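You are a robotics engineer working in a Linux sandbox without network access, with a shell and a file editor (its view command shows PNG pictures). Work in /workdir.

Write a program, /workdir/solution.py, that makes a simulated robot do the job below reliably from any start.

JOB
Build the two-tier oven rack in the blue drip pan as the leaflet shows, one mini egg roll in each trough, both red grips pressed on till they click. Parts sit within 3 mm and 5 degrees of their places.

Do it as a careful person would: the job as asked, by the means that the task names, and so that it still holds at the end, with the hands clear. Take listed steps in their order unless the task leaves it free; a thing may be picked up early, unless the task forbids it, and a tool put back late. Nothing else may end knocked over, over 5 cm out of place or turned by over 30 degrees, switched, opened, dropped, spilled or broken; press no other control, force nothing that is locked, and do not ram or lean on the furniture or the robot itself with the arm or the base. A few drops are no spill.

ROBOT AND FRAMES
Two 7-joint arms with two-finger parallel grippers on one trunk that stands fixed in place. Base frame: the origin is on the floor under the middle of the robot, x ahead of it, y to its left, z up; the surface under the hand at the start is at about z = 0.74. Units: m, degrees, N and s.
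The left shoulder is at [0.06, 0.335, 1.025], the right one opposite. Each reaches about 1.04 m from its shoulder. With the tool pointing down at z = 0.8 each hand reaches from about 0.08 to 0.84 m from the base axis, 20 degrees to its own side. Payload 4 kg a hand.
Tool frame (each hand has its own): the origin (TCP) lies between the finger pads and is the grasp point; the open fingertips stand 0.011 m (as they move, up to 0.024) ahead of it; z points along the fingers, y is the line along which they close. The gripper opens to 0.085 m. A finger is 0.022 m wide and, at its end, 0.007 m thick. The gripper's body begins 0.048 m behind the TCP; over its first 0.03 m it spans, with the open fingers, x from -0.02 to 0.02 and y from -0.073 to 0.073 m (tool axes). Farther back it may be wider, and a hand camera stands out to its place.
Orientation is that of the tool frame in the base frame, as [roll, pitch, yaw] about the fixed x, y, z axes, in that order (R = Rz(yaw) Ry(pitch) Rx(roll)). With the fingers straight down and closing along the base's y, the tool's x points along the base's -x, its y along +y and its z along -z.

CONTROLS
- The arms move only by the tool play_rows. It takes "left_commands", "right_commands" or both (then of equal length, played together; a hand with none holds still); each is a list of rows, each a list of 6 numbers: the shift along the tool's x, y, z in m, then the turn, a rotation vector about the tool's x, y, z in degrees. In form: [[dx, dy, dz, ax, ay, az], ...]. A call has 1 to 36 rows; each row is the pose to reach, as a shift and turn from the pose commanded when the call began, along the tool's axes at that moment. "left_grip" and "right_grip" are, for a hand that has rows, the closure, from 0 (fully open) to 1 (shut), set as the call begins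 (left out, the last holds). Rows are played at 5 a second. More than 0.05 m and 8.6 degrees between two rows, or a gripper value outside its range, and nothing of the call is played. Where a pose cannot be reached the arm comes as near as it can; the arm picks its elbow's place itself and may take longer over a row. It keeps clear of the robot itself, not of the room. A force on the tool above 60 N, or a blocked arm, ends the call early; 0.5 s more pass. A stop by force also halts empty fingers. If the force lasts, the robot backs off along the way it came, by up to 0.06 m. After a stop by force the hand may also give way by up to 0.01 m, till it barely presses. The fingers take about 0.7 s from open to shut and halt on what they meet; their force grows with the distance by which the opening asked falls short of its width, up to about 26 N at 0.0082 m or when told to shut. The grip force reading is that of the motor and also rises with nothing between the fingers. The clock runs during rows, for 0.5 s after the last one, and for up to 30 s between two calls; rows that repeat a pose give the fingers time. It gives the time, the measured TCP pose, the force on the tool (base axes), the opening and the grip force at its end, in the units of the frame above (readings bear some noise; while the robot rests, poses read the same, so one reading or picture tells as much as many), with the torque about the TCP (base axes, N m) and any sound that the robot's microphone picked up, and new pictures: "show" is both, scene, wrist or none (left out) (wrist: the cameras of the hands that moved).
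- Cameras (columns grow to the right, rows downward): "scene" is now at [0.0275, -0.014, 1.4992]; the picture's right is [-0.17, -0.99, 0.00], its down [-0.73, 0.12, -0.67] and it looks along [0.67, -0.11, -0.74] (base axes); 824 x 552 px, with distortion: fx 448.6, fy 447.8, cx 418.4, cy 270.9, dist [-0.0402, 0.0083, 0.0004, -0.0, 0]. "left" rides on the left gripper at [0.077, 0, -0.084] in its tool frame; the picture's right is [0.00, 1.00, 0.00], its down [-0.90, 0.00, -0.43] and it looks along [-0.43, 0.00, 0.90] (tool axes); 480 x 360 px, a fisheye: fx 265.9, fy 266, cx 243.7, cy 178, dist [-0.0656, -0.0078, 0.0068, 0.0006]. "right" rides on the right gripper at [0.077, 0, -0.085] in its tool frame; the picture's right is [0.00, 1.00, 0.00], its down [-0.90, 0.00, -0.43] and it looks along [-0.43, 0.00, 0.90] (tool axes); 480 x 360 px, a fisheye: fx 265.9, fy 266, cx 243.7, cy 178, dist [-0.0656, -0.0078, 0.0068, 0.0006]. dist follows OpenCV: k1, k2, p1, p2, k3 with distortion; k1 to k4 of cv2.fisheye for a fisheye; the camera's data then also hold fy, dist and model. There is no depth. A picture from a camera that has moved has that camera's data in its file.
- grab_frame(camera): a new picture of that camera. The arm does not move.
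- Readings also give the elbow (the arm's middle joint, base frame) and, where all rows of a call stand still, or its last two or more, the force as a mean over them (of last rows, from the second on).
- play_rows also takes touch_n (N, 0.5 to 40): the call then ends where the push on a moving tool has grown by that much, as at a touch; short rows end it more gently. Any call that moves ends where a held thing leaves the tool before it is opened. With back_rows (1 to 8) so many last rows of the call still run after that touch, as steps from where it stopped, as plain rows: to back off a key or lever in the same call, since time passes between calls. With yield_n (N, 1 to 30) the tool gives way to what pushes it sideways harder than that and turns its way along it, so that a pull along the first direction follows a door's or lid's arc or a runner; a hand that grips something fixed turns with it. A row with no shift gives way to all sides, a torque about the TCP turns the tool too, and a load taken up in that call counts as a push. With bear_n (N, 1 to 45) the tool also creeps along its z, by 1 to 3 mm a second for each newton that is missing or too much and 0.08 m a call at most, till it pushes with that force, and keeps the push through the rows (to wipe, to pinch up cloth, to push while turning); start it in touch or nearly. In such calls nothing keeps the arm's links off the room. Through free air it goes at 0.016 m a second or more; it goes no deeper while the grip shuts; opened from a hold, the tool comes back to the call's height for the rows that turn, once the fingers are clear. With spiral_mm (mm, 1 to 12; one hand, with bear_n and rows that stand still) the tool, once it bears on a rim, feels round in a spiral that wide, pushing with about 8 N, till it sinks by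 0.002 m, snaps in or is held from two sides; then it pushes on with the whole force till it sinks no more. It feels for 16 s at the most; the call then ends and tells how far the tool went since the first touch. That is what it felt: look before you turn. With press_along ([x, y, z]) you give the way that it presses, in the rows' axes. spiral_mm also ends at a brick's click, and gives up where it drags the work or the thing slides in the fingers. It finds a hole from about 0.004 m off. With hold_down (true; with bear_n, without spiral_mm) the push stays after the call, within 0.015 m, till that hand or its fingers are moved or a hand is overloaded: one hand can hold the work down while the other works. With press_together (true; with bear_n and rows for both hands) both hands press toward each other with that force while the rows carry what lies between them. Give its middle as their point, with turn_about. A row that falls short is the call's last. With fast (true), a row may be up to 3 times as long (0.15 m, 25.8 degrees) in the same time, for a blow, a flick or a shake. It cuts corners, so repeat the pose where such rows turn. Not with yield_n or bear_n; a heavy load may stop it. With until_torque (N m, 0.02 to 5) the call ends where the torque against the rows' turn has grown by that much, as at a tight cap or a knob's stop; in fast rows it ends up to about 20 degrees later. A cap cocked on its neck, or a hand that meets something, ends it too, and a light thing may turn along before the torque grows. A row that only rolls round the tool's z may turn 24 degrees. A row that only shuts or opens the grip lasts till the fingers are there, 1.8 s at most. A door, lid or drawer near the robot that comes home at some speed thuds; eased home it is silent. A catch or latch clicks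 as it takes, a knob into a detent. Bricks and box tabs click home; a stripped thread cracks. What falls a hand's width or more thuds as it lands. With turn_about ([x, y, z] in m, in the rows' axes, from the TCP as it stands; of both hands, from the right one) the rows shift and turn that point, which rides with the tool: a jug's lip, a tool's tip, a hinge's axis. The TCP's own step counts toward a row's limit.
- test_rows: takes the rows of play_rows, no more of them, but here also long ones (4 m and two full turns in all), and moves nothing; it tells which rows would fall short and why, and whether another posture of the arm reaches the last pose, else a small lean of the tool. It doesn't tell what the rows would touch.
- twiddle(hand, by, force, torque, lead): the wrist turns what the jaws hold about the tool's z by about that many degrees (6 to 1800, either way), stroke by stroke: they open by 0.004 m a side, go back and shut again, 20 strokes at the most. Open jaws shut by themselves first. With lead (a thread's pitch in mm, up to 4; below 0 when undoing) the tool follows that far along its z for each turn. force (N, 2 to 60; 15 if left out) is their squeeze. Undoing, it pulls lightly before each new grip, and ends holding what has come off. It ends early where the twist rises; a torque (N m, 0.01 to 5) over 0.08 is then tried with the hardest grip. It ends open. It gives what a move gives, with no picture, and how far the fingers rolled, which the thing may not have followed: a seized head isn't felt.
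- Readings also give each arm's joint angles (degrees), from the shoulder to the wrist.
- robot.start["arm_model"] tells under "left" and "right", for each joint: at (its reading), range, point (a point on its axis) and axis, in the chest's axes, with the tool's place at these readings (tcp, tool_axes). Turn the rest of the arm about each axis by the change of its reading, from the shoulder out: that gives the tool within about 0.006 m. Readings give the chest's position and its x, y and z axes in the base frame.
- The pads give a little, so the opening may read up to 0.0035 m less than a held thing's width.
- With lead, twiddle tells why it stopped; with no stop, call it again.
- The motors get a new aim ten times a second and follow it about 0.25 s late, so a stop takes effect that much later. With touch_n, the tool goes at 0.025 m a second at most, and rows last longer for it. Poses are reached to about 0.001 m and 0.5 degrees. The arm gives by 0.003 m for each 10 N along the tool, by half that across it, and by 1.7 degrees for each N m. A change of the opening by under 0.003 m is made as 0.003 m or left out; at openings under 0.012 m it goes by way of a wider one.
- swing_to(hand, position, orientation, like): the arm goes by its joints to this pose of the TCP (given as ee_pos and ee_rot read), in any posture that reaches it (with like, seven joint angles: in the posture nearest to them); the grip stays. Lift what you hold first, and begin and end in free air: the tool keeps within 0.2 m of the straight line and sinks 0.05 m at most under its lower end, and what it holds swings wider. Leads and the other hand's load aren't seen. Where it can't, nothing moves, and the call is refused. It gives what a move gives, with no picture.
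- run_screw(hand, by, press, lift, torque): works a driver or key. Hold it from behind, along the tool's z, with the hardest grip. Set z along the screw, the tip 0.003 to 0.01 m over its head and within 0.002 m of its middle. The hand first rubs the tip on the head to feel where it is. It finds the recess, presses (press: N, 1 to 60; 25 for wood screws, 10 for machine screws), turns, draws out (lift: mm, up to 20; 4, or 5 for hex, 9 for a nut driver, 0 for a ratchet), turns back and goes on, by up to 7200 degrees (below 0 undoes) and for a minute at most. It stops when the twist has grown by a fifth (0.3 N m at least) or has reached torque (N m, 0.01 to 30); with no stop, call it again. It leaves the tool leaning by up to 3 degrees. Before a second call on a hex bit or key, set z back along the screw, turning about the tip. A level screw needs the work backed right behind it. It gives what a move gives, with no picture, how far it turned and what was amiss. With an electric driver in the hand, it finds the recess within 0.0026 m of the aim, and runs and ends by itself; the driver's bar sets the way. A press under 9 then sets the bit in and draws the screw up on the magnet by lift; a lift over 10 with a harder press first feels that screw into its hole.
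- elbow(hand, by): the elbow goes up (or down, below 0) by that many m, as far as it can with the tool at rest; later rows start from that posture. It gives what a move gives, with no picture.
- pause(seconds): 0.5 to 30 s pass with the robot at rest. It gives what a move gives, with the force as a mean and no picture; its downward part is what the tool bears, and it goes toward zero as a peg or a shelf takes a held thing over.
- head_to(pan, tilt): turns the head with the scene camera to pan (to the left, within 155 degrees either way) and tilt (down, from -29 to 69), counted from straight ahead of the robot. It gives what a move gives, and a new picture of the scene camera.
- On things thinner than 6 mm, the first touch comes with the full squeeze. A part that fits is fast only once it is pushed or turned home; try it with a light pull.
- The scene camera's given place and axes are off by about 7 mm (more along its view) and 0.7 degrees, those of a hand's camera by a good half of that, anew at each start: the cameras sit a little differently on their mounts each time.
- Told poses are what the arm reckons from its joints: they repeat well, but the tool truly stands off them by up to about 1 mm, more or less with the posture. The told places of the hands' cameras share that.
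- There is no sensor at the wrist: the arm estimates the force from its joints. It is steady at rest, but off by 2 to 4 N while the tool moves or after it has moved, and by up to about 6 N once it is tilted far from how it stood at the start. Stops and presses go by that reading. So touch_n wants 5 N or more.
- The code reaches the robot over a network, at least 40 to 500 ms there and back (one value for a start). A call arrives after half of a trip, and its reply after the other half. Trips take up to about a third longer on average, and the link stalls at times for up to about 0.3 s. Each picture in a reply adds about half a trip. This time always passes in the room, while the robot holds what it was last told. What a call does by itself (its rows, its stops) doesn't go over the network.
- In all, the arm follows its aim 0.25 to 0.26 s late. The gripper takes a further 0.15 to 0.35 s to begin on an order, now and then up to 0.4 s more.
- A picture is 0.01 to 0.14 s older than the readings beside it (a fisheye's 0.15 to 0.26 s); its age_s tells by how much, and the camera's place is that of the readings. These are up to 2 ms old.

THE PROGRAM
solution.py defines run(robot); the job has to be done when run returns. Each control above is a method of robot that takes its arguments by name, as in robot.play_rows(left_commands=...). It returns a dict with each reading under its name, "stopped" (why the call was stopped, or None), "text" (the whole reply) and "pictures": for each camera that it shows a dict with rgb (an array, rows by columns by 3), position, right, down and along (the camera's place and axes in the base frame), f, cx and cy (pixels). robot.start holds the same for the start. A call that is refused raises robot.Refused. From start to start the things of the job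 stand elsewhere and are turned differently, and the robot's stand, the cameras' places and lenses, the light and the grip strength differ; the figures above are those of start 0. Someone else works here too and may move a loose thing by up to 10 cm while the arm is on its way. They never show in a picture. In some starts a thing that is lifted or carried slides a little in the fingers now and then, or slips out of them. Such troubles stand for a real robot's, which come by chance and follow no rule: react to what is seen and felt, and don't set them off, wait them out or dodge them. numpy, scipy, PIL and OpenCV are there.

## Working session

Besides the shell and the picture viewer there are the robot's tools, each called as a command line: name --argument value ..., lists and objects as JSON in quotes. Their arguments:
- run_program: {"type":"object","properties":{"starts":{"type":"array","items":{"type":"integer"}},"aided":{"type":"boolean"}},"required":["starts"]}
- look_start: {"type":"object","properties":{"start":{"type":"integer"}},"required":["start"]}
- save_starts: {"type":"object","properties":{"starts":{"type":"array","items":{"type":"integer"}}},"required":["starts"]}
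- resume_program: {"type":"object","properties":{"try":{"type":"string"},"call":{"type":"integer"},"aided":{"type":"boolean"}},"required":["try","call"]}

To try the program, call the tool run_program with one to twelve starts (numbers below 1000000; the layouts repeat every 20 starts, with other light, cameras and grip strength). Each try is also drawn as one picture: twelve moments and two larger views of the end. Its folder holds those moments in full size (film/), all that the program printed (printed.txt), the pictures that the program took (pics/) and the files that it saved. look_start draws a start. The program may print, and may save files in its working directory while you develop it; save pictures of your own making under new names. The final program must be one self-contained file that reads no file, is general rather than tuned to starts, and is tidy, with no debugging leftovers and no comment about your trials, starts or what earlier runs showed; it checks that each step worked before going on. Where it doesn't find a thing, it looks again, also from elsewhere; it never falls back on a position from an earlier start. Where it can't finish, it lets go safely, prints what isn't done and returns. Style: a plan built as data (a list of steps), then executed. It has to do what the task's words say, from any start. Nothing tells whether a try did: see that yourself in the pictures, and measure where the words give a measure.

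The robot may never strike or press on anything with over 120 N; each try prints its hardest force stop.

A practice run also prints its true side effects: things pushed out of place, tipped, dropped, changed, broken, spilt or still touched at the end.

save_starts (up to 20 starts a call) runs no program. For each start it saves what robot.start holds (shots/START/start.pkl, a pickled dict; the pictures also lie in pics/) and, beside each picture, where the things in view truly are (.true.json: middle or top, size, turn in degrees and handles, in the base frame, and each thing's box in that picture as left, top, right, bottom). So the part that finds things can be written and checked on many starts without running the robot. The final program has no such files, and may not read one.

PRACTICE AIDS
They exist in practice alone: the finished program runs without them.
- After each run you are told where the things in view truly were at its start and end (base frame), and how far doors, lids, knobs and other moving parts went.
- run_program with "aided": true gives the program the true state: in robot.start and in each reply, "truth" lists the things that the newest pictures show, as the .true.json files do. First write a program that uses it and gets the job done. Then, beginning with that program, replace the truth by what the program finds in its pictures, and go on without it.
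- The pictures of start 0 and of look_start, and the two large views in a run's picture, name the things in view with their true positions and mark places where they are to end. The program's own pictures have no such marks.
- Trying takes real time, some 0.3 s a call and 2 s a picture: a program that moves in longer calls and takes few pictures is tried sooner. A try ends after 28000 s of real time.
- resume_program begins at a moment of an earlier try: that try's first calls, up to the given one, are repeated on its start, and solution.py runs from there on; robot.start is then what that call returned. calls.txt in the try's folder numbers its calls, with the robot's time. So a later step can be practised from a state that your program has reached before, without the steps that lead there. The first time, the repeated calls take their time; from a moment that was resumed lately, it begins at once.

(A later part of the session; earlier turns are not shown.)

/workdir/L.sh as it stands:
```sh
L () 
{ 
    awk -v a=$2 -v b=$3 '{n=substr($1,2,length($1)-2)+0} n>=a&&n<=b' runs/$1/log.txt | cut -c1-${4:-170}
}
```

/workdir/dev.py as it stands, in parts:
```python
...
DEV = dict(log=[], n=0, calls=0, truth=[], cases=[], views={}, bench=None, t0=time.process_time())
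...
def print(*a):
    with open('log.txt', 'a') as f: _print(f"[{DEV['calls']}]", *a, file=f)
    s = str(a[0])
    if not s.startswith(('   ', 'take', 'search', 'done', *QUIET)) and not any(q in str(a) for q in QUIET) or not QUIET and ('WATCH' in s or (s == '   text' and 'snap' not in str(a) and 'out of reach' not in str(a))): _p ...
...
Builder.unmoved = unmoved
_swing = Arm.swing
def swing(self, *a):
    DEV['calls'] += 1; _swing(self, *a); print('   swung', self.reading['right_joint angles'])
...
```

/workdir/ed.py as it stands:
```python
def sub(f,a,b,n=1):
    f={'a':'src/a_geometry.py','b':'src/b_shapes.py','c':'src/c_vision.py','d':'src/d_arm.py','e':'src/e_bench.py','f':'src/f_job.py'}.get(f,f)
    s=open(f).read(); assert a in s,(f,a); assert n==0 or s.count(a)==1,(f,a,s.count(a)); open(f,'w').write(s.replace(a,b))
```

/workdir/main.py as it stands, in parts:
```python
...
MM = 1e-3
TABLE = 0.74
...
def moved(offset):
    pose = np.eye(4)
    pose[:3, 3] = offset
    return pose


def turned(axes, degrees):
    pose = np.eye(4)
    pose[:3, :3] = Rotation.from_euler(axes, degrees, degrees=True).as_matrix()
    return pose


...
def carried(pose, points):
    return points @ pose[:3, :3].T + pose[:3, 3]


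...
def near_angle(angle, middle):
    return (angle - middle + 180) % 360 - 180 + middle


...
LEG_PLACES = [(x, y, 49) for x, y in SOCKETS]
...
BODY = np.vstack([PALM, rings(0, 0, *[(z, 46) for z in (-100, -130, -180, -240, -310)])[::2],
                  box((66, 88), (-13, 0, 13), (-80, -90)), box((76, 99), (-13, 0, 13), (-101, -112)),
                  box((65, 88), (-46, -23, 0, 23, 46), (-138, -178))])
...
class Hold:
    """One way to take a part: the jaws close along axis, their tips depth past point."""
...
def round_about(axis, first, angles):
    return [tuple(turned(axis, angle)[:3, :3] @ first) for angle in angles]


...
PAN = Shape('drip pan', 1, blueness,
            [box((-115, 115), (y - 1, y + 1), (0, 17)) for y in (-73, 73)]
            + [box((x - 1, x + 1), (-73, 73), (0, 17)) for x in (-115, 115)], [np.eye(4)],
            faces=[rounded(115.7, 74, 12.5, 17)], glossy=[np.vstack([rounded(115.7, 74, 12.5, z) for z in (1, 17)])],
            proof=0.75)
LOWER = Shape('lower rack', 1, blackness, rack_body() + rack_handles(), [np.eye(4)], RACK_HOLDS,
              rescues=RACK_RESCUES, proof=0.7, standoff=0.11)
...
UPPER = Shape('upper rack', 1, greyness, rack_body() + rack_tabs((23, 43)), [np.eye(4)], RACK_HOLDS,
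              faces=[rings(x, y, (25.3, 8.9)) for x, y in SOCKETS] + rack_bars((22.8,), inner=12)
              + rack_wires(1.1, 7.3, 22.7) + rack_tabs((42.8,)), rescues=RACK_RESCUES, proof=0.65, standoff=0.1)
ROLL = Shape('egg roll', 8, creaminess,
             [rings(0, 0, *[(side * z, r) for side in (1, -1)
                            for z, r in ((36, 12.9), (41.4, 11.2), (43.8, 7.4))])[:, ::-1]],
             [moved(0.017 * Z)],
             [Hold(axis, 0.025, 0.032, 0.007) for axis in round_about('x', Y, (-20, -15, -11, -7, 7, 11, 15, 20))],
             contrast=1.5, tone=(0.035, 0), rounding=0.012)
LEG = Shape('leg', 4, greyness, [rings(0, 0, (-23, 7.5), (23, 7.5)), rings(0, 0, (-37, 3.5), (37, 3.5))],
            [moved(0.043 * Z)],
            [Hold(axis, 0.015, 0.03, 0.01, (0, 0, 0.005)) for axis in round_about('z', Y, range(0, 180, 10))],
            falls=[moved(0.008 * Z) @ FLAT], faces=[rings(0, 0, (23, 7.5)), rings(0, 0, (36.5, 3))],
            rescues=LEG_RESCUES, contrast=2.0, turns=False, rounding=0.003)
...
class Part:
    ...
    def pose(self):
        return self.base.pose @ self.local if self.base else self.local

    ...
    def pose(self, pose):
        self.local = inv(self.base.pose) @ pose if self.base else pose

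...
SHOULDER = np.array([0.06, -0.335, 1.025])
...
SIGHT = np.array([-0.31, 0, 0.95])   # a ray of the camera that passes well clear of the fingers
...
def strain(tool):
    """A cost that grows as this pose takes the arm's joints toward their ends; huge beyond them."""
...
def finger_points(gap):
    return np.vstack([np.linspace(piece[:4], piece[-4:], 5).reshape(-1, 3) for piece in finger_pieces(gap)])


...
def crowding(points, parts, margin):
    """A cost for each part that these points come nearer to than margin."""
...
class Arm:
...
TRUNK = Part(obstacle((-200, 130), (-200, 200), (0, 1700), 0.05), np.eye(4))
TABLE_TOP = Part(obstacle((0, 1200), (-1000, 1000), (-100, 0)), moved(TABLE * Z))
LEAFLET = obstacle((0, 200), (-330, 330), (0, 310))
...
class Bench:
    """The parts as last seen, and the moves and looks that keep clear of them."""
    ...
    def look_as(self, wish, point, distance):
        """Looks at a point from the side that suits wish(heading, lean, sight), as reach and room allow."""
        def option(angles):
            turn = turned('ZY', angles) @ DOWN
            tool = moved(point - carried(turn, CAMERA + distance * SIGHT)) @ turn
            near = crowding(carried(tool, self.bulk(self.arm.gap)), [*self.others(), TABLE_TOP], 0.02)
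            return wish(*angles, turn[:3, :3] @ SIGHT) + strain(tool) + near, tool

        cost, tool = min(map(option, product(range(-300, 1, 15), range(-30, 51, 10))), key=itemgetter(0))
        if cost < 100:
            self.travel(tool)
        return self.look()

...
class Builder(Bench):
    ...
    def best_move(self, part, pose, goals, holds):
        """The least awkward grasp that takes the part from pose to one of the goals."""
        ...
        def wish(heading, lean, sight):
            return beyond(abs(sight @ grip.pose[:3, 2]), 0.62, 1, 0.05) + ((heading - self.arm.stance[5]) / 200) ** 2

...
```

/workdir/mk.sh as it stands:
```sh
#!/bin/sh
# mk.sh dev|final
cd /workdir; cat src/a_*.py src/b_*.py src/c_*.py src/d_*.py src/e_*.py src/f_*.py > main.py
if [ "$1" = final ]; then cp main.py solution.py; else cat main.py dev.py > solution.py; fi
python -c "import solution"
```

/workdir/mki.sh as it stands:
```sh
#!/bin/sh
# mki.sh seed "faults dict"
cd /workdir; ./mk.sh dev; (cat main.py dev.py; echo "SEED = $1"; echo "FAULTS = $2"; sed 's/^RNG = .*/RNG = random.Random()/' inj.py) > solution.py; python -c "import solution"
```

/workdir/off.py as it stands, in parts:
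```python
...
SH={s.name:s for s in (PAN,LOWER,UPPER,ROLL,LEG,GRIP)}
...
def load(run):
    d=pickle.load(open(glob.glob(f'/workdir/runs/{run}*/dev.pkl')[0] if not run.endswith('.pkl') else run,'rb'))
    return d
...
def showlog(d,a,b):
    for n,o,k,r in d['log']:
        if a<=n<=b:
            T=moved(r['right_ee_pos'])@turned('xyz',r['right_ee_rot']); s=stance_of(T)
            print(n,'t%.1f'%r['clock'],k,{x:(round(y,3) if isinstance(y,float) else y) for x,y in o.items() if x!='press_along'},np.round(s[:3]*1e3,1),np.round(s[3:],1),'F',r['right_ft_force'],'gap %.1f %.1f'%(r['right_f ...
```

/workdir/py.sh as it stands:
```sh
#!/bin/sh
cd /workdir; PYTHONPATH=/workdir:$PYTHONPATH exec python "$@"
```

run_program --starts '[50,71,72]' --aided true

```text
start 50: the program ran to its end; ended at 758 s after 333 calls; force stops 0; side effects: none; picture: runs/058_start50/film.png
truly, at the start (base frame, m): blue drip pan middle [0.588, -0.281, 0.749], turned -98.0 degrees; black lower rack middle [0.424, -0.541, 0.763], turned 85.0 degrees; silver upper rack middle [0.689, -0.563, 0.762], turned -180.0 degrees; rack leg middle [0.425, -0.209, 0.783], turned -83.0 degrees; rack leg middle [0.429, -0.249, 0.783], turned -83.0 degrees; rack leg middle [0.434, -0.289, 0.783], turned -83.0 degrees; rack leg middle [0.438, -0.329, 0.783], turned -83.0 degrees; mini egg roll middle [0.449, 0.148, 0.757], turned -12.0 degrees; mini egg roll middle [0.438, 0.097, 0.757], turned -12.0 degrees; mini egg roll middle [0.426, 0.046, 0.757], turned -12.0 degrees; mini egg roll middle [0.415, -0.005, 0.757], turned -12.0 degrees; mini egg roll middle [0.566, 0.122, 0.757], turned -12.0 degrees; mini egg roll middle [0.555, 0.071, 0.757], turned -12.0 degrees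; mini egg roll middle [0.544, 0.02, 0.757], turned -12.0 degrees; mini egg roll middle [0.533, -0.03, 0.757], turned -12.0 degrees; red grip middle [0.375, -0.391, 0.748], turned 88.0 degrees
truly, at the end (base frame, m): blue drip pan middle [0.588, -0.281, 0.749], turned -98.0 degrees; black lower rack middle [0.588, -0.281, 0.767], turned 83.0 degrees; silver upper rack middle [0.589, -0.281, 0.838], turned -97.0 degrees; rack leg middle [0.518, -0.373, 0.793], turned -87.0 degrees; rack leg middle [0.544, -0.175, 0.793], turned -87.0 degrees; rack leg middle [0.633, -0.388, 0.793], turned -87.0 degrees; rack leg middle [0.659, -0.189, 0.793], turned -87.0 degrees; mini egg roll middle [0.449, 0.148, 0.757], turned -12.0 degrees; mini egg roll middle [0.58, -0.346, 0.769], turned -7.0 degrees; mini egg roll middle [0.591, -0.259, 0.769], turned -7.0 degrees; mini egg roll middle [0.596, -0.215, 0.769], turned -7.0 degrees; mini egg roll middle [0.566, 0.122, 0.757], turned -12.0 degrees; mini egg roll middle [0.555, 0.071, 0.757], turned -12.0 degrees; mini egg roll middle [0.544, 0.02, 0.757], turned -12.0 degrees; mini egg roll middle [0.586, -0.302, 0.769], turned -7.0 degrees; red grip middle [0.576, -0.38, 0.858], turned 82.0 degrees
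[250] INJECT drop at [56.58  0.   45.  ]
[332] VERDICT ok lower rack 0.0/0.0/1 egg roll 1.1/1.3/1 leg 1.4/1.7/0 upper rack 1.0/1.0/1 red grip 0.9/1.9/1
[332] cpu 53 views 103

start 71: the program ran to its end; ended at 1234 s after 477 calls; force stops 0; side effects: none; picture: runs/058_start71/film.png
truly, at the start (base frame, m): blue drip pan middle [0.619, -0.092, 0.749], turned -98.0 degrees; black lower rack middle [0.485, -0.353, 0.763], turned 87.0 degrees; silver upper rack middle [0.658, -0.352, 0.762], turned 87.0 degrees; rack leg middle [0.46, -0.071, 0.783], turned -82.0 degrees; rack leg middle [0.466, -0.111, 0.783], turned -82.0 degrees; rack leg middle [0.472, -0.15, 0.783], turned -82.0 degrees; rack leg middle [0.478, -0.19, 0.783], turned -82.0 degrees; mini egg roll middle [0.509, 0.295, 0.757], turned -3.0 degrees; mini egg roll middle [0.507, 0.243, 0.757], turned -3.0 degrees; mini egg roll middle [0.505, 0.191, 0.757], turned -3.0 degrees; mini egg roll middle [0.502, 0.139, 0.757], turned -3.0 degrees; mini egg roll middle [0.629, 0.289, 0.757], turned -3.0 degrees; mini egg roll middle [0.627, 0.237, 0.757], turned -3.0 degrees; mini egg roll middle [0.625, 0.185, 0.757], turned -3.0 degrees; mini egg roll middle [0.622, 0.133, 0.757], turned -3.0 degrees; red grip middle [0.37, -0.302, 0.748], turned 39.0 degrees
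truly, at the end (base frame, m): blue drip pan middle [0.619, -0.092, 0.749], turned -98.0 degrees; black lower rack middle [0.619, -0.091, 0.767], turned 81.0 degrees; silver upper rack middle [0.62, -0.091, 0.838], turned 81.0 degrees; rack leg middle [0.547, -0.181, 0.793], turned -79.0 degrees; rack leg middle [0.577, 0.017, 0.793], turned -79.0 degrees; rack leg middle [0.692, -0.001, 0.793], turned -98.0 degrees; rack leg middle [0.662, -0.198, 0.793], turned -79.0 degrees; mini egg roll middle [0.509, 0.295, 0.757], turned -3.0 degrees; mini egg roll middle [0.617, -0.113, 0.769], turned -9.0 degrees; mini egg roll middle [0.622, -0.069, 0.769], turned -9.0 degrees; mini egg roll middle [0.63, -0.026, 0.769], turned -9.0 degrees; mini egg roll middle [0.629, 0.289, 0.757], turned -3.0 degrees; mini egg roll middle [0.627, 0.237, 0.757], turned -3.0 degrees; mini egg roll middle [0.625, 0.185, 0.757], turned -3.0 degrees; mini egg roll middle [0.608, -0.156, 0.769], turned 171.0 degrees; red grip middle [0.605, -0.19, 0.858], turned -99.0 degrees
[45] lower rack into the pan: the lower rack has moved
[304] INJECT drop at [-41.25   0.    45.  ]
[321] red grip on to the tab at -100 mm: something is in the way
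[321] red grip on to the tab at -100 mm: the red grip has fallen between the tiers
[476] VERDICT ok lower rack 1.0/1.0/1 egg roll 1.5/2.3/1 leg 1.6/2.4/0 upper rack 1.0/1.4/1 red grip 0.7/1.0/1
[476] cpu 106 views 151

start 72: the program ran to its end; ended at 866 s after 336 calls; force stops 0; side effects: none; picture: runs/058_start72/film.png
truly, at the start (base frame, m): blue drip pan middle [0.622, -0.124, 0.749], turned -85.0 degrees; black lower rack middle [0.464, -0.421, 0.763], turned 99.0 degrees; silver upper rack middle [0.634, -0.373, 0.762], turned -88.0 degrees; rack leg middle [0.488, -0.086, 0.783], turned -98.0 degrees; rack leg middle [0.483, -0.125, 0.783], turned -98.0 degrees; rack leg middle [0.478, -0.165, 0.783], turned -98.0 degrees; rack leg middle [0.472, -0.204, 0.783], turned -98.0 degrees; mini egg roll middle [0.515, 0.253, 0.757], turned 10.0 degrees; mini egg roll middle [0.524, 0.201, 0.757], turned 10.0 degrees; mini egg roll middle [0.533, 0.15, 0.757], turned 10.0 degrees; mini egg roll middle [0.542, 0.099, 0.757], turned 10.0 degrees; mini egg roll middle [0.633, 0.273, 0.757], turned 10.0 degrees; mini egg roll middle [0.642, 0.222, 0.757], turned 10.0 degrees; mini egg roll middle [0.651, 0.17, 0.757], turned 10.0 degrees; mini egg roll middle [0.66, 0.119, 0.757], turned 10.0 degrees; red grip middle [0.416, 0.007, 0.748], turned -161.0 degrees
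truly, at the end (base frame, m): blue drip pan middle [0.623, -0.124, 0.749], turned -85.0 degrees; black lower rack middle [0.623, -0.125, 0.767], turned 95.0 degrees; silver upper rack middle [0.624, -0.125, 0.838], turned -85.0 degrees; rack leg middle [0.574, -0.23, 0.793], turned -95.0 degrees; rack leg middle [0.557, -0.031, 0.793], turned -95.0 degrees; rack leg middle [0.672, -0.02, 0.793], turned -105.0 degrees; rack leg middle [0.69, -0.22, 0.793], turned -95.0 degrees; mini egg roll middle [0.628, -0.19, 0.769], turned -175.0 degrees; mini egg roll middle [0.625, -0.146, 0.769], turned 5.0 degrees; mini egg roll middle [0.621, -0.102, 0.769], turned 5.0 degrees; mini egg roll middle [0.618, -0.059, 0.769], turned 5.0 degrees; mini egg roll middle [0.633, 0.273, 0.758], turned 10.0 degrees; mini egg roll middle [0.642, 0.222, 0.758], turned 10.0 degrees; mini egg roll middle [0.651, 0.17, 0.758], turned 10.0 degrees; mini egg roll middle [0.66, 0.119, 0.758], turned 10.0 degrees; red grip middle [0.615, -0.026, 0.858], turned -85.0 degrees
[239] INJECT drop at [ 8.96  0.   45.  ]
[335] VERDICT ok lower rack 1.0/1.0/0 egg roll 1.1/1.1/0 leg 0.8/1.6/0 upper rack 1.0/1.4/0 red grip 0.7/1.8/0
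[335] cpu 50 views 101
```

```bash
cd /workdir && ./mk.sh final; source L.sh; L 058_start71 304 345 200; echo ----; L 058_start50 250 275 160 | head -30
```

```text
[304] INJECT drop at [-41.25   0.    45.  ]
[304] red grip on to the tab at -100 mm: injected drop
[305]    load red grip - gap 0.0 F 26.6
[305] red grip on to the tab at -100 mm: the red grip has slipped out of the hand
[313] search red grip 2 missing 0 [435.12  27.34 748.  ] cpu 82
[321] red grip on to the tab at -100 mm: something is in the way
[321] red grip on to the tab at -100 mm: the red grip has fallen between the tiers
[321] take upper rack cost 0.0 [  0.62  -0.09   0.84  -0.     0.   -98.46] -> [  0.48  -0.35   0.77  -0.     0.   -93.39]
[323]    fit upper rack  0.90/1 moved 0.3 0.1 (-0.8 0.1 0.0|-0.6 t0)
[326]    fit upper rack  0.82/1 moved 0.2 0.0 (-0.8 -0.1 0.0|-0.6 t0)
[326]    unmoved True
[329]    took gap 54.0 F 36.6 [13.9, 50.3, -20.4, 62.4, 16.7, 70.0, 48.3]
[330]    load upper rack (-0.1 -0.3 -0.3|-0.6 t0) gap 54.0 F 36.6
[330]    fit upper rack held 0.71/1 moved 1.2 0.3 (-0.3 -0.5 0.8|-0.7 t0)
[330]    fit upper rack held 0.68/1 moved 5.7 0.1 (-0.4 -0.5 0.4|-0.7 t0)
[330]    fit upper rack held 0.39/1 moved 4.2 0.4 (0.2 1.5 -6.5|-0.8 t0)
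[333]    lowered short 1.0 [-0.1, -0.5, 2.5] [-15.9, 41.3, -18.3, 109.8, 22.4, 32.3, 69.3]
[335] take red grip cost 6.9 [   0.64   -0.05    0.81   -2.59    0.32 -186.95] -> [   0.61   -0.36    0.78   10.82   18.73 -210.  ]
[337]    fit red grip  0.82/1 moved 1.2 1.0 (0.9 0.5 2.5|-88.9 t29)
[340]    fit red grip  0.67/1 moved 0.9 1.0 (0.1 0.9 2.5|-89.9 t29)
[340]    unmoved True
[343]    took gap 15.5 F 36.7 [28.1, 56.8, 3.0, 52.5, -0.5, 72.1, -34.2]
[344]    load red grip (1.7 0.5 2.2|-88.9 t28) gap 15.5 F 36.8
[344]    fit red grip held 0.98/1 moved 4.0 3.5 (-0.2 -0.0 -1.3|-88.7 t28)
----
[250] INJECT drop at [56.58  0.   45.  ]
[250] red grip on to the tab at -100 mm: injected drop
[251]    load red grip - gap 0.0 F 19.0
[251] red grip on to the tab at -100 mm: the red grip has slipped out of the hand
[259] search red grip 2 missing 0 [ 429.9  -147.44  748.  ] (0.5 0.2 4.4|-89.6 t0) cpu 47
[270]    fit red grip  1.00/1 moved 1.0 0.0 -
[270] take red grip cost 3.5 [   0.43   -0.13    0.77  -44.76   -4.68 -264.03] -> [   0.46   -0.56    0.77   45.     -0.   -270.  ]
[272]    fit red grip  1.00/1 moved 0.4 0.2 -
[274]    fit red grip  0.97/1 moved 0.4 0.0 -
[274]    unmoved True
```

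```bash
cd /workdir && cat off.py | head -40; ./py.sh - <<'E'
from off import *
d=load('058_start71')
showlog(d,312,322)
E
```

```text
"""offline helpers on dev.pkl files"""
import sys, pickle, glob, time
sys.path.insert(0,'/workdir')
from main import *
import main
np.set_printoptions(suppress=True, linewidth=200, precision=2)
SH={s.name:s for s in (PAN,LOWER,UPPER,ROLL,LEG,GRIP)}
NAMES = {PAN: 'blue drip pan', LOWER: 'black lower rack', UPPER: 'silver upper rack', LOWER_ON_BLUE: 'black lower rack', ROLL: 'mini egg roll', LEG: 'rack leg', LEG_LYING: 'rack leg', GRIP: 'red grip'}
CENTRE = {PAN: .009, LOWER: .023, LOWER_ON_BLUE: .023, UPPER: .022}
def load(run):
    d=pickle.load(open(glob.glob(f'/workdir/runs/{run}*/dev.pkl')[0] if not run.endswith('.pkl') else run,'rb'))
    return d
def view(d,i,lens=None):
    r=d['views'][i]; p=dict(r['picture']); p['rgb']=cv2.imdecode(p['rgb'],1)[...,::-1].copy()
    v=View(p,r['tool'],r['gap'],lens or Lens(r['mount'].copy(),r['gains'],np.zeros(6))); v.truth=r['truth']; v.id=i; v.rec=r
    return v
def true_of(shape, pose, truth):
    c = carried(pose, np.array([0, 0, CENTRE.get(shape, 0)]))
    L = [t for t in truth if t['name'] == NAMES[shape]]
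    if not L: return None
    t = min(L, key=lambda t: norm(t['centre'] - c)); d = (c - t['centre']) * 1e3
    if shape is GRIP and norm(d) > 25: return None
    ax = pose[:3, 1 if shape is GRIP else 0]; yaw = np.degrees(np.arctan2(ax[1], ax[0]))
    if shape is GRIP and t['tilt'] > 45: yaw += 90
    return d, (0 if shape is LEG else near_angle(2 * (yaw - t['yaw']), 0) / 2), t
def err(shape, pose, truth):
    e = true_of(shape, pose, truth)
    return '-' if e is None else '(%.1f %.1f %.1f|%.1f t%d)' % (*e[0], e[1], e[2]['tilt'])
def true_pose(shape,t):
    return moved(np.array(t['centre']) - Z * CENTRE.get(shape, 0)) @ turned('z', t['yaw'])
def draw(v,items,sc=2,crop=None,img=None):
    im=cv2.resize((v.picture['rgb'] if img is None else img)[...,::-1],None,fx=sc,fy=sc,interpolation=cv2.INTER_CUBIC)
    for shape,pose,col in items:
        _,px,_=v.outline(shape,pose,v.blind)
        for p in px: cv2.circle(im,tuple(np.round((p+.5)*sc-.5).astype(int)),1,col,-1)
    if crop: im=im[crop[1]*sc:crop[3]*sc,crop[0]*sc:crop[2]*sc]
    return im
def tile(ims,cols,out):
    h=max(i.shape[0] for i in ims); w=max(i.shape[1] for i in ims)
    ims=[np.pad(i,((0,h-i.shape[0]),(0,w-i.shape[1]),(0,0))) for i in ims]
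312 t795.7 15 {} [613.3 -31.8 986.6] [  -8.3   -4.9 -239.9] F [-0.9, -1.0, 1.7] gap 0.0 27.1 
313 t796.7 1 {'show': 'wrist'} [613.3 -31.8 986.8] [  -8.3   -4.9 -239.9] F [-0.8, -0.8, 1.8] gap 0.0 27.0 
314 t814.5 30 {} [625.  -71.5 849.8] [  0.2   0.1 -89.9] F [0.3, 1.1, 0.2] gap 0.0 26.3 
315 t815.6 1 {'show': 'wrist'} [625.1 -71.4 850.1] [  0.3   0.1 -89.9] F [0.3, 1.1, 0.2] gap 0.0 26.7 
316 t818.3 7 {} [615.8 -83.6 880.5] [   9.6   -2.7 -105.1] F [0.5, 0.9, 0.7] gap 0.0 26.7 
317 t820.9 9 {'touch_n': 14} [615.6 -83.4 842.7] [   9.6   -2.7 -105. ] F [1.7, -0.7, 1.5] gap 0.0 26.8 
318 t821.9 1 {'show': 'wrist'} [615.6 -83.4 842.8] [   9.6   -2.7 -105. ] F [1.4, -0.7, 1.3] gap 0.0 27.3 
319 t826.7 17 {} [602.1 -41.1 878.7] [   0.4   -0.1 -194.9] F [0.6, -0.1, 2.0] gap 0.0 26.7 
320 t829.0 8 {'touch_n': 14} [603.1 -39.5 863.5] [   0.5   -0.4 -194.8] F [0.1, -1.3, 2.5] gap 0.0 27.0 stopped in row 8 (right hand): the force
321 t830.2 2 {} [602.1 -41.5 878.2] [   0.1    0.1 -194.8] F [-0.4, -0.3, 0.4] gap 0.0 26.9 
322 t835.3 19 {'right_grip': 0.225} [619.5 -92.2 943.4] [ -0.1   0.  -98.6] F [-0.3, 1.0, 0.1] gap 65.9 0.0 
```

```bash
cd /workdir && ./py.sh - <<'E'
from ed import sub
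sub('e', '''        """Looks at a point from the side that suits wish(heading, lean, sight), as reach and room allow."""
''', '''        """Looks at a point from the side that suits wish(heading, lean, sight), from farther off if room is short."""
''')
sub('e', '''            return wish(*angles, turn[:3, :3] @ SIGHT) + strain(tool) + near, tool

        cost, tool = min(map(option, product(range(-300, 1, 15), range(-30, 51, 10))), key=itemgetter(0))
        if cost < 100:
''', '''            return wish(*angles, turn[:3, :3] @ SIGHT) + strain(tool) + near, near, tool

        cost, near, tool = min(map(option, product(range(-300, 1, 15), range(-30, 51, 10))), key=itemgetter(0))
        if near > 0.3 and distance < 0.4:
            return self.look_as(wish, point, distance + 0.025)
        if cost < 100:
''')
s=open('dev.py').read()
s=s.replace("_swing = Arm.swing\n","""_look_as = Bench.look_as
def look_as(self, wish, point, distance):
    DEV['depth'] = DEV.get('depth', 0) + 1
    if DEV['depth'] > 1: print('BACKED', distance, point * 1e3)
    try: return _look_as(self, wish, point, distance)
    finally: DEV['depth'] -= 1
Bench.look_as = look_as
_swing = Arm.swing
""",1)
open('dev.py','w').write(s)
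E
./py.sh - <<'E'
from off import *
import glob
# near cost of all free-hand views in recent normal dev runs
for run in sorted(glob.glob('runs/05[0-8]_*/dev.pkl'))[-14:]:
    d=load(run); out=[]
    log={c:(o,n) for c,o,n,r in d['log']}
    for i,r in d['views'].items():
        if any(p[3] for p in r['parts']): continue
        parts=[Part(SH[n],pose) for n,pose,b,h in r['parts']]
        near=crowding(carried(r['tool'],np.vstack([finger_points(round(r['gap'],3)),BODY])),[*parts,TABLE_TOP],0.02)
        prev=log.get(i-1,({},0))[0]; nxt=log.get(i+1,({},0))[0]
        if near>0.3 and 'touch_n' not in nxt: out.append((i,round(near,1)))
    print(run,out)
E
```

```text
runs/054_start65/dev.pkl []
runs/054_start66/dev.pkl [(576, np.float64(1.5)), (719, np.float64(1.4)), (722, np.float64(0.9)), (726, np.float64(0.9)), (730, np.float64(0.8)), (830, np.float64(0.9)), (833, np.float64(0.3)), (836, np.float64(0.4))]
runs/054_start67/dev.pkl []
runs/055_start66/dev.pkl []
runs/055_start68/dev.pkl []
runs/055_start69/dev.pkl [(373, np.float64(0.5))]
runs/055_start70/dev.pkl [(292, np.float64(1.0)), (296, np.float64(0.9)), (303, np.float64(1.0)), (352, np.float64(1.3)), (355, np.float64(1.2)), (358, np.float64(1.3)), (361, np.float64(1.3)), (377, np.float64(1.3)), (380, np.float64(1.3)), (383, np.float64(1.3)), (386, np.float64(1.3)), (493, np.float64(1.4)), (497, np.float64(1.4)), (546, np.float64(1.3)), (553, np.float64(1.3)), (587, np.float64(1.1)), (591, np.float64(1.0)), (616, np.float64(1.4)), (622, np.float64(1.7)), (625, np.float64(1.5)), (628, np.float64(1.4)), (647, np.float64(0.5)), (652, np.float64(0.6)), (714, np.float64(0.8)), (718, np.float64(0.8)), (766, np.float64(0.7)), (770, np.float64(0.6)), (804, np.float64(0.5)), (808, np.float64(0.5)), (830, np.float64(0.8)),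 (834, np.float64(0.8)), (861, np.float64(1.0)), (865, np.float64(1.1)), (869, np.float64(1.1)), (873, np.float64(1.1)), (887, np.float64(0.8)), (893, np.float64(0.8)), (897, np.float64(1.0)), (901, np.float64(1.0)), (917, np.float64(1.1)), (920, np.float64(1.0)), (923, np.float64(1.1)), (926, np.float64(1.0)), (941, np.float64(1.1)), (947, np.float64(1.2)), (977, np.float64(0.4)), (982, np.float64(0.6)), (988, np.float64(0.9)), (1007, np.float64(0.4)), (1030, np.float64(0.7)), (1034, np.float64(0.6)), (1052, np.float64(0.6))]
runs/056_start50/dev.pkl []
runs/056_start71/dev.pkl []
runs/056_start72/dev.pkl []
runs/056_start73/dev.pkl []
runs/058_start50/dev.pkl []
runs/058_start71/dev.pkl [(315, np.float64(1.0)), (318, np.float64(1.7))]
runs/058_start72/dev.pkl []
```

```bash
cd /workdir && ./mki.sh 1 "{('red grip',1):'mid', ('red grip',3):'thru', ('leg',3):(.4,.95), 'stop':16}"
```

```text
(no output)
```

run_program --starts '[50,66,70]' --aided true

```text
start 50: the program ran to its end; ended at 1083 s after 456 calls; force stops 0; side effects: none; picture: runs/059_start50/film.png
truly, at the start (base frame, m): blue drip pan middle [0.588, -0.281, 0.749], turned -98.0 degrees; black lower rack middle [0.424, -0.541, 0.763], turned 85.0 degrees; silver upper rack middle [0.689, -0.563, 0.762], turned -180.0 degrees; rack leg middle [0.425, -0.209, 0.783], turned -83.0 degrees; rack leg middle [0.429, -0.249, 0.783], turned -83.0 degrees; rack leg middle [0.434, -0.289, 0.783], turned -83.0 degrees; rack leg middle [0.438, -0.329, 0.783], turned -83.0 degrees; mini egg roll middle [0.449, 0.148, 0.757], turned -12.0 degrees; mini egg roll middle [0.438, 0.097, 0.757], turned -12.0 degrees; mini egg roll middle [0.426, 0.046, 0.757], turned -12.0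 degrees; mini egg roll middle [0.415, -0.005, 0.757], turned -12.0 degrees; mini egg roll middle [0.566, 0.122, 0.757], turned -12.0 degrees; mini egg roll middle [0.555, 0.071, 0.757], turned -12.0 degrees; mini egg roll middle [0.544, 0.02, 0.757], turned -12.0 degrees; mini egg roll middle [0.533, -0.03, 0.757], turned -12.0 degrees; red grip middle [0.375, -0.391, 0.748], turned 88.0 degrees
truly, at the end (base frame, m): blue drip pan middle [0.588, -0.281, 0.749], turned -98.0 degrees; black lower rack middle [0.589, -0.281, 0.767], turned 83.0 degrees; silver upper rack middle [0.59, -0.281, 0.838], turned -97.0 degrees; rack leg middle [0.519, -0.373, 0.793], turned -87.0 degrees; rack leg middle [0.544, -0.175, 0.793], turned -89.0 degrees; rack leg middle [0.634, -0.388, 0.793], turned -87.0 degrees; rack leg middle [0.659, -0.189, 0.793], turned -87.0 degrees; mini egg roll middle [0.449, 0.148, 0.758], turned -12.0 degrees; mini egg roll middle [0.58, -0.346, 0.769], turned -7.0 degrees; mini egg roll middle [0.591, -0.259, 0.769], turned -7.0 degrees; mini egg roll middle [0.597, -0.215, 0.769], turned -7.0 degrees; mini egg roll middle [0.566, 0.122, 0.757], turned -12.0 degrees; mini egg roll middle [0.555, 0.071, 0.757], turned -12.0 degrees; mini egg roll middle [0.544, 0.02, 0.757], turned -12.0 degrees; mini egg roll middle [0.586, -0.303, 0.769], turned -7.0 degrees; red grip middle [0.577, -0.381, 0.858], turned 83.0 degrees
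[163] INJECT drop leg 0.93 [ 544.91 -176.98  836.89] from base [-44.01 104.72  92.89]
[271] red grip on to the tab at -100 mm: the red grip is not where it was
[330] INJECT drop at [-52.25  -6.4   75.  ]
[405] INJECT drop at [-26.39   0.    45.  ]
[455] VERDICT CHECK lower rack 1.0/1.0/1 egg roll 1.1/1.2/1 leg 0.8/2.6/0 upper rack 1.0/2.0/1 red grip 1.1/3.1/1
[455] cpu 97 views 146

start 66: the program ran to its end; ended at 1210 s after 519 calls; force stops 0; side effects: none; picture: runs/059_start66/film.png
truly, at the start (base frame, m): blue drip pan middle [0.687, -0.332, 0.749], turned 87.0 degrees; black lower rack middle [0.516, -0.549, 0.763], turned -85.0 degrees; silver upper rack middle [0.8, -0.602, 0.762], turned 16.0 degrees; rack leg middle [0.477, -0.197, 0.783], turned -78.0 degrees; rack leg middle [0.486, -0.236, 0.783], turned -78.0 degrees; rack leg middle [0.495, -0.275, 0.783], turned -78.0 degrees; rack leg middle [0.503, -0.314, 0.783], turned -78.0 degrees; mini egg roll middle [0.593, 0.094, 0.757], turned -22.0 degrees; mini egg roll middle [0.574, 0.046, 0.757], turned -22.0 degrees; mini egg roll middle [0.555, -0.002, 0.757], turned -22.0 degrees; mini egg roll middle [0.536, -0.051, 0.757], turned -22.0 degrees; mini egg roll middle [0.705, 0.05, 0.757], turned -22.0 degrees; mini egg roll middle [0.685, 0.002, 0.757], turned -22.0 degrees; mini egg roll middle [0.666, -0.046, 0.757], turned -22.0 degrees; mini egg roll middle [0.647, -0.095, 0.757], turned -22.0 degrees; red grip middle [0.537, -0.391, 0.748], turned -47.0 degrees
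truly, at the end (base frame, m): blue drip pan middle [0.687, -0.332, 0.749], turned 87.0 degrees; black lower rack middle [0.687, -0.333, 0.767], turned -93.0 degrees; silver upper rack middle [0.688, -0.333, 0.838], turned 87.0 degrees; rack leg middle [0.634, -0.23, 0.793], turned -61.0 degrees; rack leg middle [0.741, -0.435, 0.793], turned -63.0 degrees; rack leg middle [0.75, -0.236, 0.793], turned -73.0 degrees; rack leg middle [0.625, -0.431, 0.793], turned -73.0 degrees; mini egg roll middle [0.593, 0.095, 0.757], turned -22.0 degrees; mini egg roll middle [0.684, -0.399, 0.769], turned -3.0 degrees; mini egg roll middle [0.688, -0.311, 0.769], turned -3.0 degrees; mini egg roll middle [0.69, -0.268, 0.769], turned -3.0 degrees; mini egg roll middle [0.705, 0.05, 0.757], turned -22.0 degrees; mini egg roll middle [0.685, 0.002, 0.757], turned -22.0 degrees; mini egg roll middle [0.666, -0.046, 0.757], turned -22.0 degrees; mini egg roll middle [0.686, -0.355, 0.769], turned -3.0 degrees; red grip middle [0.692, -0.233, 0.858], turned -93.0 degrees
[182] INJECT drop leg 0.83 [ 633.46 -226.53  838.75] from base [-53.76 106.73  94.75]
[318] INJECT drop at [49.58  6.07 75.  ]
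[454] INJECT drop at [-0.87  0.   45.  ]
[518] VERDICT ok lower rack 1.0/1.0/0 egg roll 1.0/2.0/0 leg 1.6/2.5/0 upper rack 1.0/1.4/0 red grip 1.2/0.9/0
[518] cpu 104 views 151

start 70: the program ran to its end; ended at 1892 s after 682 calls; force stops 0; side effects: none; picture: runs/059_start70/film.png
truly, at the start (base frame, m): blue drip pan middle [0.588, -0.281, 0.749], turned -98.0 degrees; black lower rack middle [0.424, -0.541, 0.763], turned 85.0 degrees; silver upper rack middle [0.69, -0.562, 0.762], turned -180.0 degrees; rack leg middle [0.425, -0.209, 0.783], turned -83.0 degrees; rack leg middle [0.429, -0.249, 0.783], turned -83.0 degrees; rack leg middle [0.434, -0.289, 0.783], turned -83.0 degrees; rack leg middle [0.438, -0.328, 0.783], turned -83.0 degrees; mini egg roll middle [0.449, 0.148, 0.757], turned -12.0 degrees; mini egg roll middle [0.438, 0.097, 0.757], turned -12.0 degrees; mini egg roll middle [0.426, 0.046, 0.757], turned -12.0 degrees; mini egg roll middle [0.415, -0.005, 0.757], turned -12.0 degrees; mini egg roll middle [0.566, 0.122, 0.757], turned -12.0 degrees; mini egg roll middle [0.555, 0.071, 0.757], turned -12.0 degrees; mini egg roll middle [0.544, 0.021, 0.757], turned -12.0 degrees; mini egg roll middle [0.533, -0.03, 0.757], turned -12.0 degrees; red grip middle [0.375, -0.391, 0.748], turned 88.0 degrees
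truly, at the end (base frame, m): blue drip pan middle [0.589, -0.281, 0.749], turned -98.0 degrees; black lower rack middle [0.589, -0.282, 0.767], turned 82.0 degrees; silver upper rack middle [0.589, -0.282, 0.838], turned -97.0 degrees; rack leg middle [0.545, -0.175, 0.793], turned -88.0 degrees; rack leg middle [0.518, -0.373, 0.793], turned -42.0 degrees; rack leg middle [0.633, -0.388, 0.793], turned -88.0 degrees; rack leg middle [0.66, -0.19, 0.793], turned -88.0 degrees; mini egg roll middle [0.449, 0.148, 0.758], turned -12.0 degrees; mini egg roll middle [0.58, -0.347, 0.769], turned -8.0 degrees; mini egg roll middle [0.592, -0.259, 0.769], turned -8.0 degrees; mini egg roll middle [0.596, -0.216, 0.769], turned -8.0 degrees; mini egg roll middle [0.566, 0.122, 0.757], turned -12.0 degrees; mini egg roll middle [0.555, 0.071, 0.757], turned -12.0 degrees; mini egg roll middle [0.541, 0.022, 0.757], turned -11.0 degrees; mini egg roll middle [0.586, -0.303, 0.769], turned -8.0 degrees; red grip middle [0.576, -0.381, 0.858], turned -98.0 degrees
[178] INJECT drop leg 0.42 [ 458.61 -228.79  838.72] from base [-128.07   52.34   94.72]
[255] leg into the socket at 100, -58 mm: the leg is not where it was
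[372] INJECT drop at [-74.42  10.13  75.  ]
[396] red grip on to the tab at -100 mm: the red grip has moved
[543] INJECT drop at [-56.75   0.    45.  ]
[552] BACKED 0.195 [ 588.84 -277.97  781.64]
[555] BACKED 0.195 [ 588.84 -277.97  781.64]
[555] BACKED 0.22 [ 588.84 -277.97  781.64]
[557] BACKED 0.195 [ 588.84 -277.97  781.64]
[559] BACKED 0.195 [ 588.84 -277.97  781.64]
[561] red grip on to the tab at 100 mm: the red grip has fallen between the tiers
[681] VERDICT ok lower rack 1.0/1.0/0 egg roll 2.3/2.2/0 leg 1.2/1.2/0 upper rack 0.0/1.0/1 red grip 0.9/1.3/1
[681] cpu 164 views 217
```

```bash
cd /workdir && ./mk.sh final; grep -h "CENTRE" runs/059_start50/log.txt; echo; grep -h "CENTRE" runs/058_start*/log.txt runs/059_start66/log.txt; grep -h VERDICT runs/0[345]*/log.txt | sed 's/.*VERDICT//' | awk '{print $1,$4,$7,$9,$12,$15}' | tail -70 | column -c 200
```

```text
[63]    CENTRE true [1. 0.] 0.0 seen [0.69 0.1 ] -0.1 1.00 0.93
[235]    CENTRE true [ 1. -1.] 1.0 seen [ 0.78 -0.74] 0.1 1.00 0.94
[250]    CENTRE true [1. 0.] 1.0 seen [0.46 0.02] 0.3 0.99 0.94

[63]    CENTRE true [1. 0.] 1.0 seen [0.51 0.35] 0.1 1.00 0.93
[194]    CENTRE true [ 1. -1.] 0.0 seen [ 0.43 -1.28] -0.1 0.99 0.93
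[209]    CENTRE true [0. 0.] 1.0 seen [-0.12  0.48] 0.2 1.00 0.92
[84]    CENTRE true [1. 0.] -1.0 seen [1.03 0.85] -0.2 1.00 0.94
[100]    CENTRE true [ 1. -1.] -1.0 seen [ 0.52 -0.8 ] -0.1 1.00 0.94
[234]    CENTRE true [ 1. -1.] -1.0 seen [ 0.82 -0.77] -0.2 1.00 0.92
[249]    CENTRE true [ 0. -1.] 0.0 seen [ 0.68 -0.71] -0.1 0.99 0.94
[364]    CENTRE true [0. 0.] 0.0 seen [ 0.53 -0.82] -0.0 1.00 0.92
[379]    CENTRE true [ 0. -1.] 0.0 seen [ 0.36 -1.5 ] -0.1 1.00 0.92
[395]    CENTRE true [0. 1.] -1.0 seen [0.18 0.29] -0.2 0.99 0.91
[65]    CENTRE true [1. 0.] 0.0 seen [0.47 0.38] 0.1 1.00 0.94
[196]    CENTRE true [ 0. -1.] 0.0 seen [ 0.32 -0.49] 0.2 0.99 0.91
[63]    CENTRE true [1. 1.] 0.0 seen [0.82 1.03] -0.1 1.00 0.94
[78]    CENTRE true [-1.  0.] 0.0 seen [-0.6   0.21] -0.3 0.99 0.93
[260]    CENTRE true [ 0. -1.] 0.0 seen [-0.27 -0.62] -0.0 0.99 0.94bash: column: command not found
```

```bash
cd /workdir && grep -H VERDICT runs/0[345]*/log.txt | ./py.sh -c "
import sys,re,numpy as np
rows=[]
for l in sys.stdin:
    m=dict((k.strip(),tuple(map(float,v.split('/')))) for k,v in re.findall(r'([a-z ]+) ([\d.]+/[\d.]+/\d+)',l.split('VERDICT')[1].replace('ok','').replace('CHECK','')))
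    if len(m)==5 and max(max(v[:2]) for v in m.values())<6: rows.append((l[5:17],m))
print(len(rows))
for k in rows[0][1]:
    for j in (0,1):
        a=np.array([m[k][j] for _,m in rows]); print(k,'parent' if j==0 else 'pan   ',np.percentile(a,[50,75,90,100]).round(1),[n for n,m in rows if m[k][j]>2.6])
"
```

```text
62
lower rack parent [1.  1.  1.4 3.6] ['036_start8/l', '036_start9/l', '042_start39/']
lower rack pan    [1.  1.  1.4 3.6] ['036_start8/l', '036_start9/l', '042_start39/']
egg roll parent [1.7 1.9 2.3 3. ] ['047_start42/']
egg roll pan    [2.  2.3 2.9 4.9] ['036_start16/', '036_start18/', '036_start8/l', '036_start9/l', '037_start8/l', '041_start32/', '042_start39/', '046_start45/', '048_start49/', '048_start51/']
leg parent [1.2 1.4 1.6 1.9] []
leg pan    [1.6 2.1 2.5 4.7] ['036_start8/l', '036_start9/l', '039_start21/', '042_start39/']
upper rack parent [1.  1.  1.  1.4] []
upper rack pan    [1.  1.4 2.  5. ] ['036_start8/l', '036_start9/l', '042_start39/']
red grip parent [0.7 1.1 1.1 1.5] []
red grip pan    [1.2 1.8 2.2 4.9] ['036_start8/l', '036_start9/l', '042_start39/', '059_start50/']
```

```bash
cd /workdir && ./py.sh - <<'E'
from off import *
import json
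for s in range(20):
    T=json.load(open(f'shots/{s}/pics/000_scene.true.json'))['things']
    g=lambda n:[t for t in T if t['name']==n]
    def f(t): 
        c=np.array(t['centre']); d=c[:2]-SHOULDER[:2]; return '(%4.0f %4.0f %4.0f r%3.0f)'%(c[0]*1e3,c[1]*1e3,near_angle(2*t['yaw'],90)/2,norm(d)*1e3)
    R=g('mini egg roll'); far=max(R,key=lambda t:norm(np.array(t['centre'][:2])-SHOULDER[:2]))
    print(s,'pan',f(g('blue drip pan')[0]),'low',f(g('black lower rack')[0]),'up',f(g('silver upper rack')[0]),'roll',f(far),'grip',f(g('red grip')[0]))
E
```

```text
0 pan ( 626 -146  104 r597) low ( 457 -426   86 r407) up ( 653 -443   85 r603) roll ( 637  238    7 r813) grip ( 390 -178   45 r365)
1 pan ( 633 -178   81 r594) low ( 463 -472   95 r426) up ( 702 -498   -1 r662) roll ( 566  164   -1 r711) grip ( 409 -196  124 r376)
2 pan ( 465 -221   90 r421) low ( 295 -505   92 r290) up ( 483 -518   74 r461) roll ( 459  190   17 r659) grip ( 220   92   89 r456)
3 pan ( 540 -193   86 r501) low ( 354 -491  115 r333) up ( 545 -485   90 r508) roll ( 503  179   -4 r679) grip ( 360 -269   63 r307)
4 pan ( 676 -161   89 r640) low ( 438 -490   65 r409) up ( 693 -463   78 r646) roll ( 632  232    5 r805) grip ( 549 -217  123 r503)
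5 pan ( 653 -139   94 r625) low ( 446 -402   85 r392) up ( 626 -390   87 r569) roll ( 623  249    8 r811) grip ( 365   -6    8 r449)
6 pan ( 687 -332   87 r627) low ( 516 -549   95 r504) up ( 800 -602   16 r787) roll ( 705   50  -22 r751) grip ( 537 -391  133 r480)
7 pan ( 601 -116   89 r584) low ( 454 -416  100 r402) up ( 646 -366   84 r587) roll ( 617  253   -7 r810) grip ( 428    5   21 r501)
8 pan ( 645 -128   95 r621) low ( 447 -421   97 r396) up ( 642 -406   99 r586) roll ( 582  273   15 r801) grip ( 400  -26  119 r459)
9 pan ( 622 -180   92 r583) low ( 500 -506   96 r472) up ( 667 -509   91 r631) roll ( 600  193    9 r755) grip ( 412 -154  -34 r396)
10 pan ( 588 -281   82 r531) low ( 424 -541   85 r418) up ( 690 -562    0 r670) roll ( 566  122  -12 r682) grip ( 375 -391   88 r320)
11 pan ( 619  -92   82 r610) low ( 485 -353   87 r425) up ( 658 -352   87 r598) roll ( 629  289   -3 r844) grip ( 370 -302   39 r312)
12 pan ( 622 -124   95 r600) low ( 464 -421   99 r413) up ( 634 -373   92 r575) roll ( 633  273   10 r835) grip ( 416    7   19 r494)
13 pan ( 555 -107   93 r545) low ( 449 -435   98 r402) up ( 659 -392   66 r602) roll ( 566  252  -15 r775) grip ( 430 -255  113 r379)
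14 pan ( 588 -141   90 r563) low ( 408 -418   94 r358) up ( 598 -424   95 r545) roll ( 588  249   -1 r787) grip ( 349  -65   83 r396)
15 pan ( 557 -148   89 r531) low ( 413 -496  105 r388) up ( 595 -435   90 r544) roll ( 558  221   13 r746) grip ( 356  -89  -12 r385)
16 pan ( 501 -231   86 r453) low ( 353 -519   92 r346) up ( 594 -537   -2 r571) roll ( 501  138  -12 r647) grip ( 307 -252    4 r261)
17 pan ( 518 -182  103 r483) low ( 349 -464   96 r316) up ( 641 -488  -13 r601) roll ( 553  167   -5 r704) grip ( 287   97   33 r488)
18 pan ( 547 -271  100 r491) low ( 394 -530   21 r387) up ( 669 -520   -1 r636) roll ( 498  155  -12 r657) grip ( 330  -92   34 r363)
19 pan ( 652 -171   95 r614) low ( 619 -448   80 r570) up ( 843 -492    1 r799) roll ( 642  173   -6 r773) grip ( 525 -278   37 r468)
```

```bash
cd /workdir && cat > tmp/reach.py <<'E'
from off import *
class R: pass
def bench(pan_xy, pan_yaw, low):
    b=Builder.__new__(Builder); b.parts=[]; b.fixtures=[TRUNK]; b.held=None; b.misses=Counter()
    b.middle=np.array([*pan_xy,TABLE]); pan=Part(PAN,moved(b.middle)@turned('z',pan_yaw)); b.parts.append(pan)
    b.fixtures.append(Part(LEAFLET, moved(b.middle + 0.11 * X) @ turned('y', 25)))
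    lower=Part(LOWER,moved(.004*Z),pan); b.parts.append(lower)
    for p in LEG_PLACES: b.parts.append(Part(LEG,moved(np.array(p)*MM),lower))
    b.vacated=[moved([*low,TABLE])@turned('z',90)]
    return b,lower
if __name__=='__main__':
  b,lower=bench((.65,-.17),-90,(.5,-.48))
  goals=[lower.pose@moved(.072*Z)@turned('z',y) for y in (0,180)]
  TABS=[Hold(tuple(X),.0032,.016,.014,(x,0,.043)) for x in (-.1,.1)]
  for yaw in (0,30,60,90,120,150):
    out=[]
    for x in (.70,.74,.78,.82,.86,.90,.94):
        up=Part(UPPER,moved([x,-.5,TABLE])@turned('z',yaw)); 
        G=[b.vacated[0]@turned('z',y) for y in (0,180)]
        out.append('%4.0f/%3.0f/%3.0f'%(min(999,b.best_move(up,up.pose,goals,UPPER.holds).cost),min(999,b.best_move(up,up.pose,G,UPPER.rescues).cost),min(999,b.best_move(up,up.pose,G,TABS).cost)))
    print(yaw,*out)
E
./py.sh tmp/reach.py
```

```text
0    0/  1/  0    0/  1/  0    1/  1/  0    1/  1/  0    2/  2/  2    2/  2/999    3/  3/999
30    0/  1/  0    0/  1/  0    1/  1/  0    1/  1/  0    2/  2/  1    4/  3/  2    8/  4/  5
60    0/  1/  0    1/  1/  0    3/  1/  0  999/  3/  1  999/999/  1  999/999/  2  999/999/  4
90    0/  1/  0    1/  1/  0  999/  1/  1  999/999/  2  999/999/  2  999/999/  4  999/999/104
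120    0/  1/  0    0/  1/  0    1/  1/  0    2/  1/  1    4/  2/  2    7/  3/  2  999/  6/  6
150    0/  1/  0    0/  1/  0    1/  1/  0    1/  1/  0    2/  2/  2    2/  2/115    4/  3/999
```

```bash
cd /workdir && cat > tmp/reach2.py <<'E'
from reach import *
import json
rel=[]
for s in range(20):
    T=json.load(open(f'shots/{s}/pics/000_scene.true.json'))['things']
    g=lambda n:[t for t in T if t['name']==n]
    p=np.array(g('blue drip pan')[0]['centre'][:2]); R=g('mini egg roll'); L=g('rack leg')
    rel.append([*p,*(np.mean([t['centre'][:2] for t in R],axis=0)-p),*(np.mean([t['centre'][:2] for t in L],axis=0)-p),len(R),len(L)])
rel=np.array(rel); print(rel.min(0)*1e3,rel.max(0)*1e3,rel.mean(0)*1e3,rel.std(0)*1e3,sep='\n')
b,lower=bench((.65,-.1),-90,(.5,-.48))
goals=[lower.pose@moved(np.array([-66,0,25])*MM)@turned('z',y) for y in (90,270)]
for yaw in (-25,-10,5,20):
  print('yaw',yaw)
  for y in (.24,.28,.32,.36):
    out=[]
    for x in (.58,.62,.66,.70,.74):
        r=Part(ROLL,moved([x,y,.757])@turned('z',yaw))
        out.append('%4.0f'%min(999,b.best_move(r,r.pose,goals,ROLL.holds).cost))
    print('  ',y,*out)
E
PYTHONPATH=tmp ./py.sh tmp/reach2.py || (cat py.sh)
```

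```text
#!/bin/sh
cd /workdir; PYTHONPATH=/workdir:$PYTHONPATH exec python "$@"Traceback (most recent call last):
  File "/workdir/tmp/reach2.py", line 1, in <module>
    from reach import *
  File "/workdir/tmp/reach.py", line 1, in <module>
    from off import *
  File "/workdir/off.py", line 4, in <module>
    from main import *
  File "/workdir/main.py", line 13, in <module>
    import cv2
ModuleNotFoundError: No module named 'cv2'
```

```bash
cd /workdir && ./py.sh tmp/reach2.py
```

```text
[ 465.   -332.   -128.    265.   -197.    -94.75 8000.   4000.  ]
[ 687.    -92.    -32.    362.13 -121.     85.   8000.   4000.  ]
[ 594.75 -177.1   -72.11  304.36 -151.1    12.31 8000.   4000.  ]
[58.63 61.12 28.16 22.39 17.32 46.07  0.    0.  ]
yaw -25
   0.24    3    4    6  133  999
   0.28    5    6  999  999  999
   0.32    8  999  999  999  999
   0.36  999  999  999  999  999
yaw -10
   0.24    2    3    5    7  126
   0.28    4    5    7  130  136
   0.32    6   10  135  999  999
   0.36  133  999  999  999  999
yaw 5
   0.24    2    3    4    7   16
   0.28    3    4    7   10  121
   0.32    5    7  119  124  130
   0.36    9  122  127  135  999
yaw 20
   0.24    2    3    4    7   11
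   0.28    3    4    7   10  110
   0.32    5    7   12  113  117
   0.36    8   16  116  120  126
```

```bash
cd /workdir && cat > tmp/reach3.py <<'E'
from reach import *
b,lower=bench((.65,-.1),-90,(.5,-.48))
goals=[lower.pose@moved(np.array([-66,0,25])*MM)@turned('z',y) for y in (90,270)]
def limit(yaw,holds,direct,ang=46):
    for r in np.arange(.82,1.0,.005):
        p=SHOULDER[:2]+r*np.array([np.cos(np.radians(ang)),np.sin(np.radians(ang))])
        ro=Part(ROLL,moved([*p,.757])@turned('z',yaw))
        G=goals if direct else [ro.pose@moved([-.12,-.156,0])]
        if b.best_move(ro,ro.pose,G,holds).cost>40: return round(r*1e3-5)
H=lambda tilts,xs:[Hold(axis,.025,.032,.007,(x,0,0),.7) for axis in round_about('x',Y,tilts) for x in xs]
for name,h,d in (('now',ROLL.holds,1),('now,layout',ROLL.holds,0),('t30',H((-30,30),(0,)),0),('t30 direct',H((-30,30),(0,)),1),('t20 x25',H((-20,20),(-.025,.025)),0),('t30 x25',H((-30,30),(-.025,.025)),0),('t35 x25',H((-35,35),(-.025,.025)),0)):
    print(name,[limit(y,h,d) for y in (-20,-10,0,10,20)])
E
./py.sh tmp/reach3.py
```

```text
now [860, 875, 885, 890, 895]
now,layout [865, 905, 905, 910, 915]
t30 [910, 895, 905, 895, 930]
t30 direct [905, 910, 905, 895, 890]
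t20 x25 [870, 910, 915, 905, 930]
t30 x25 [920, 920, 905, 915, 950]
t35 x25 [940, 915, 925, 930, 940]
```

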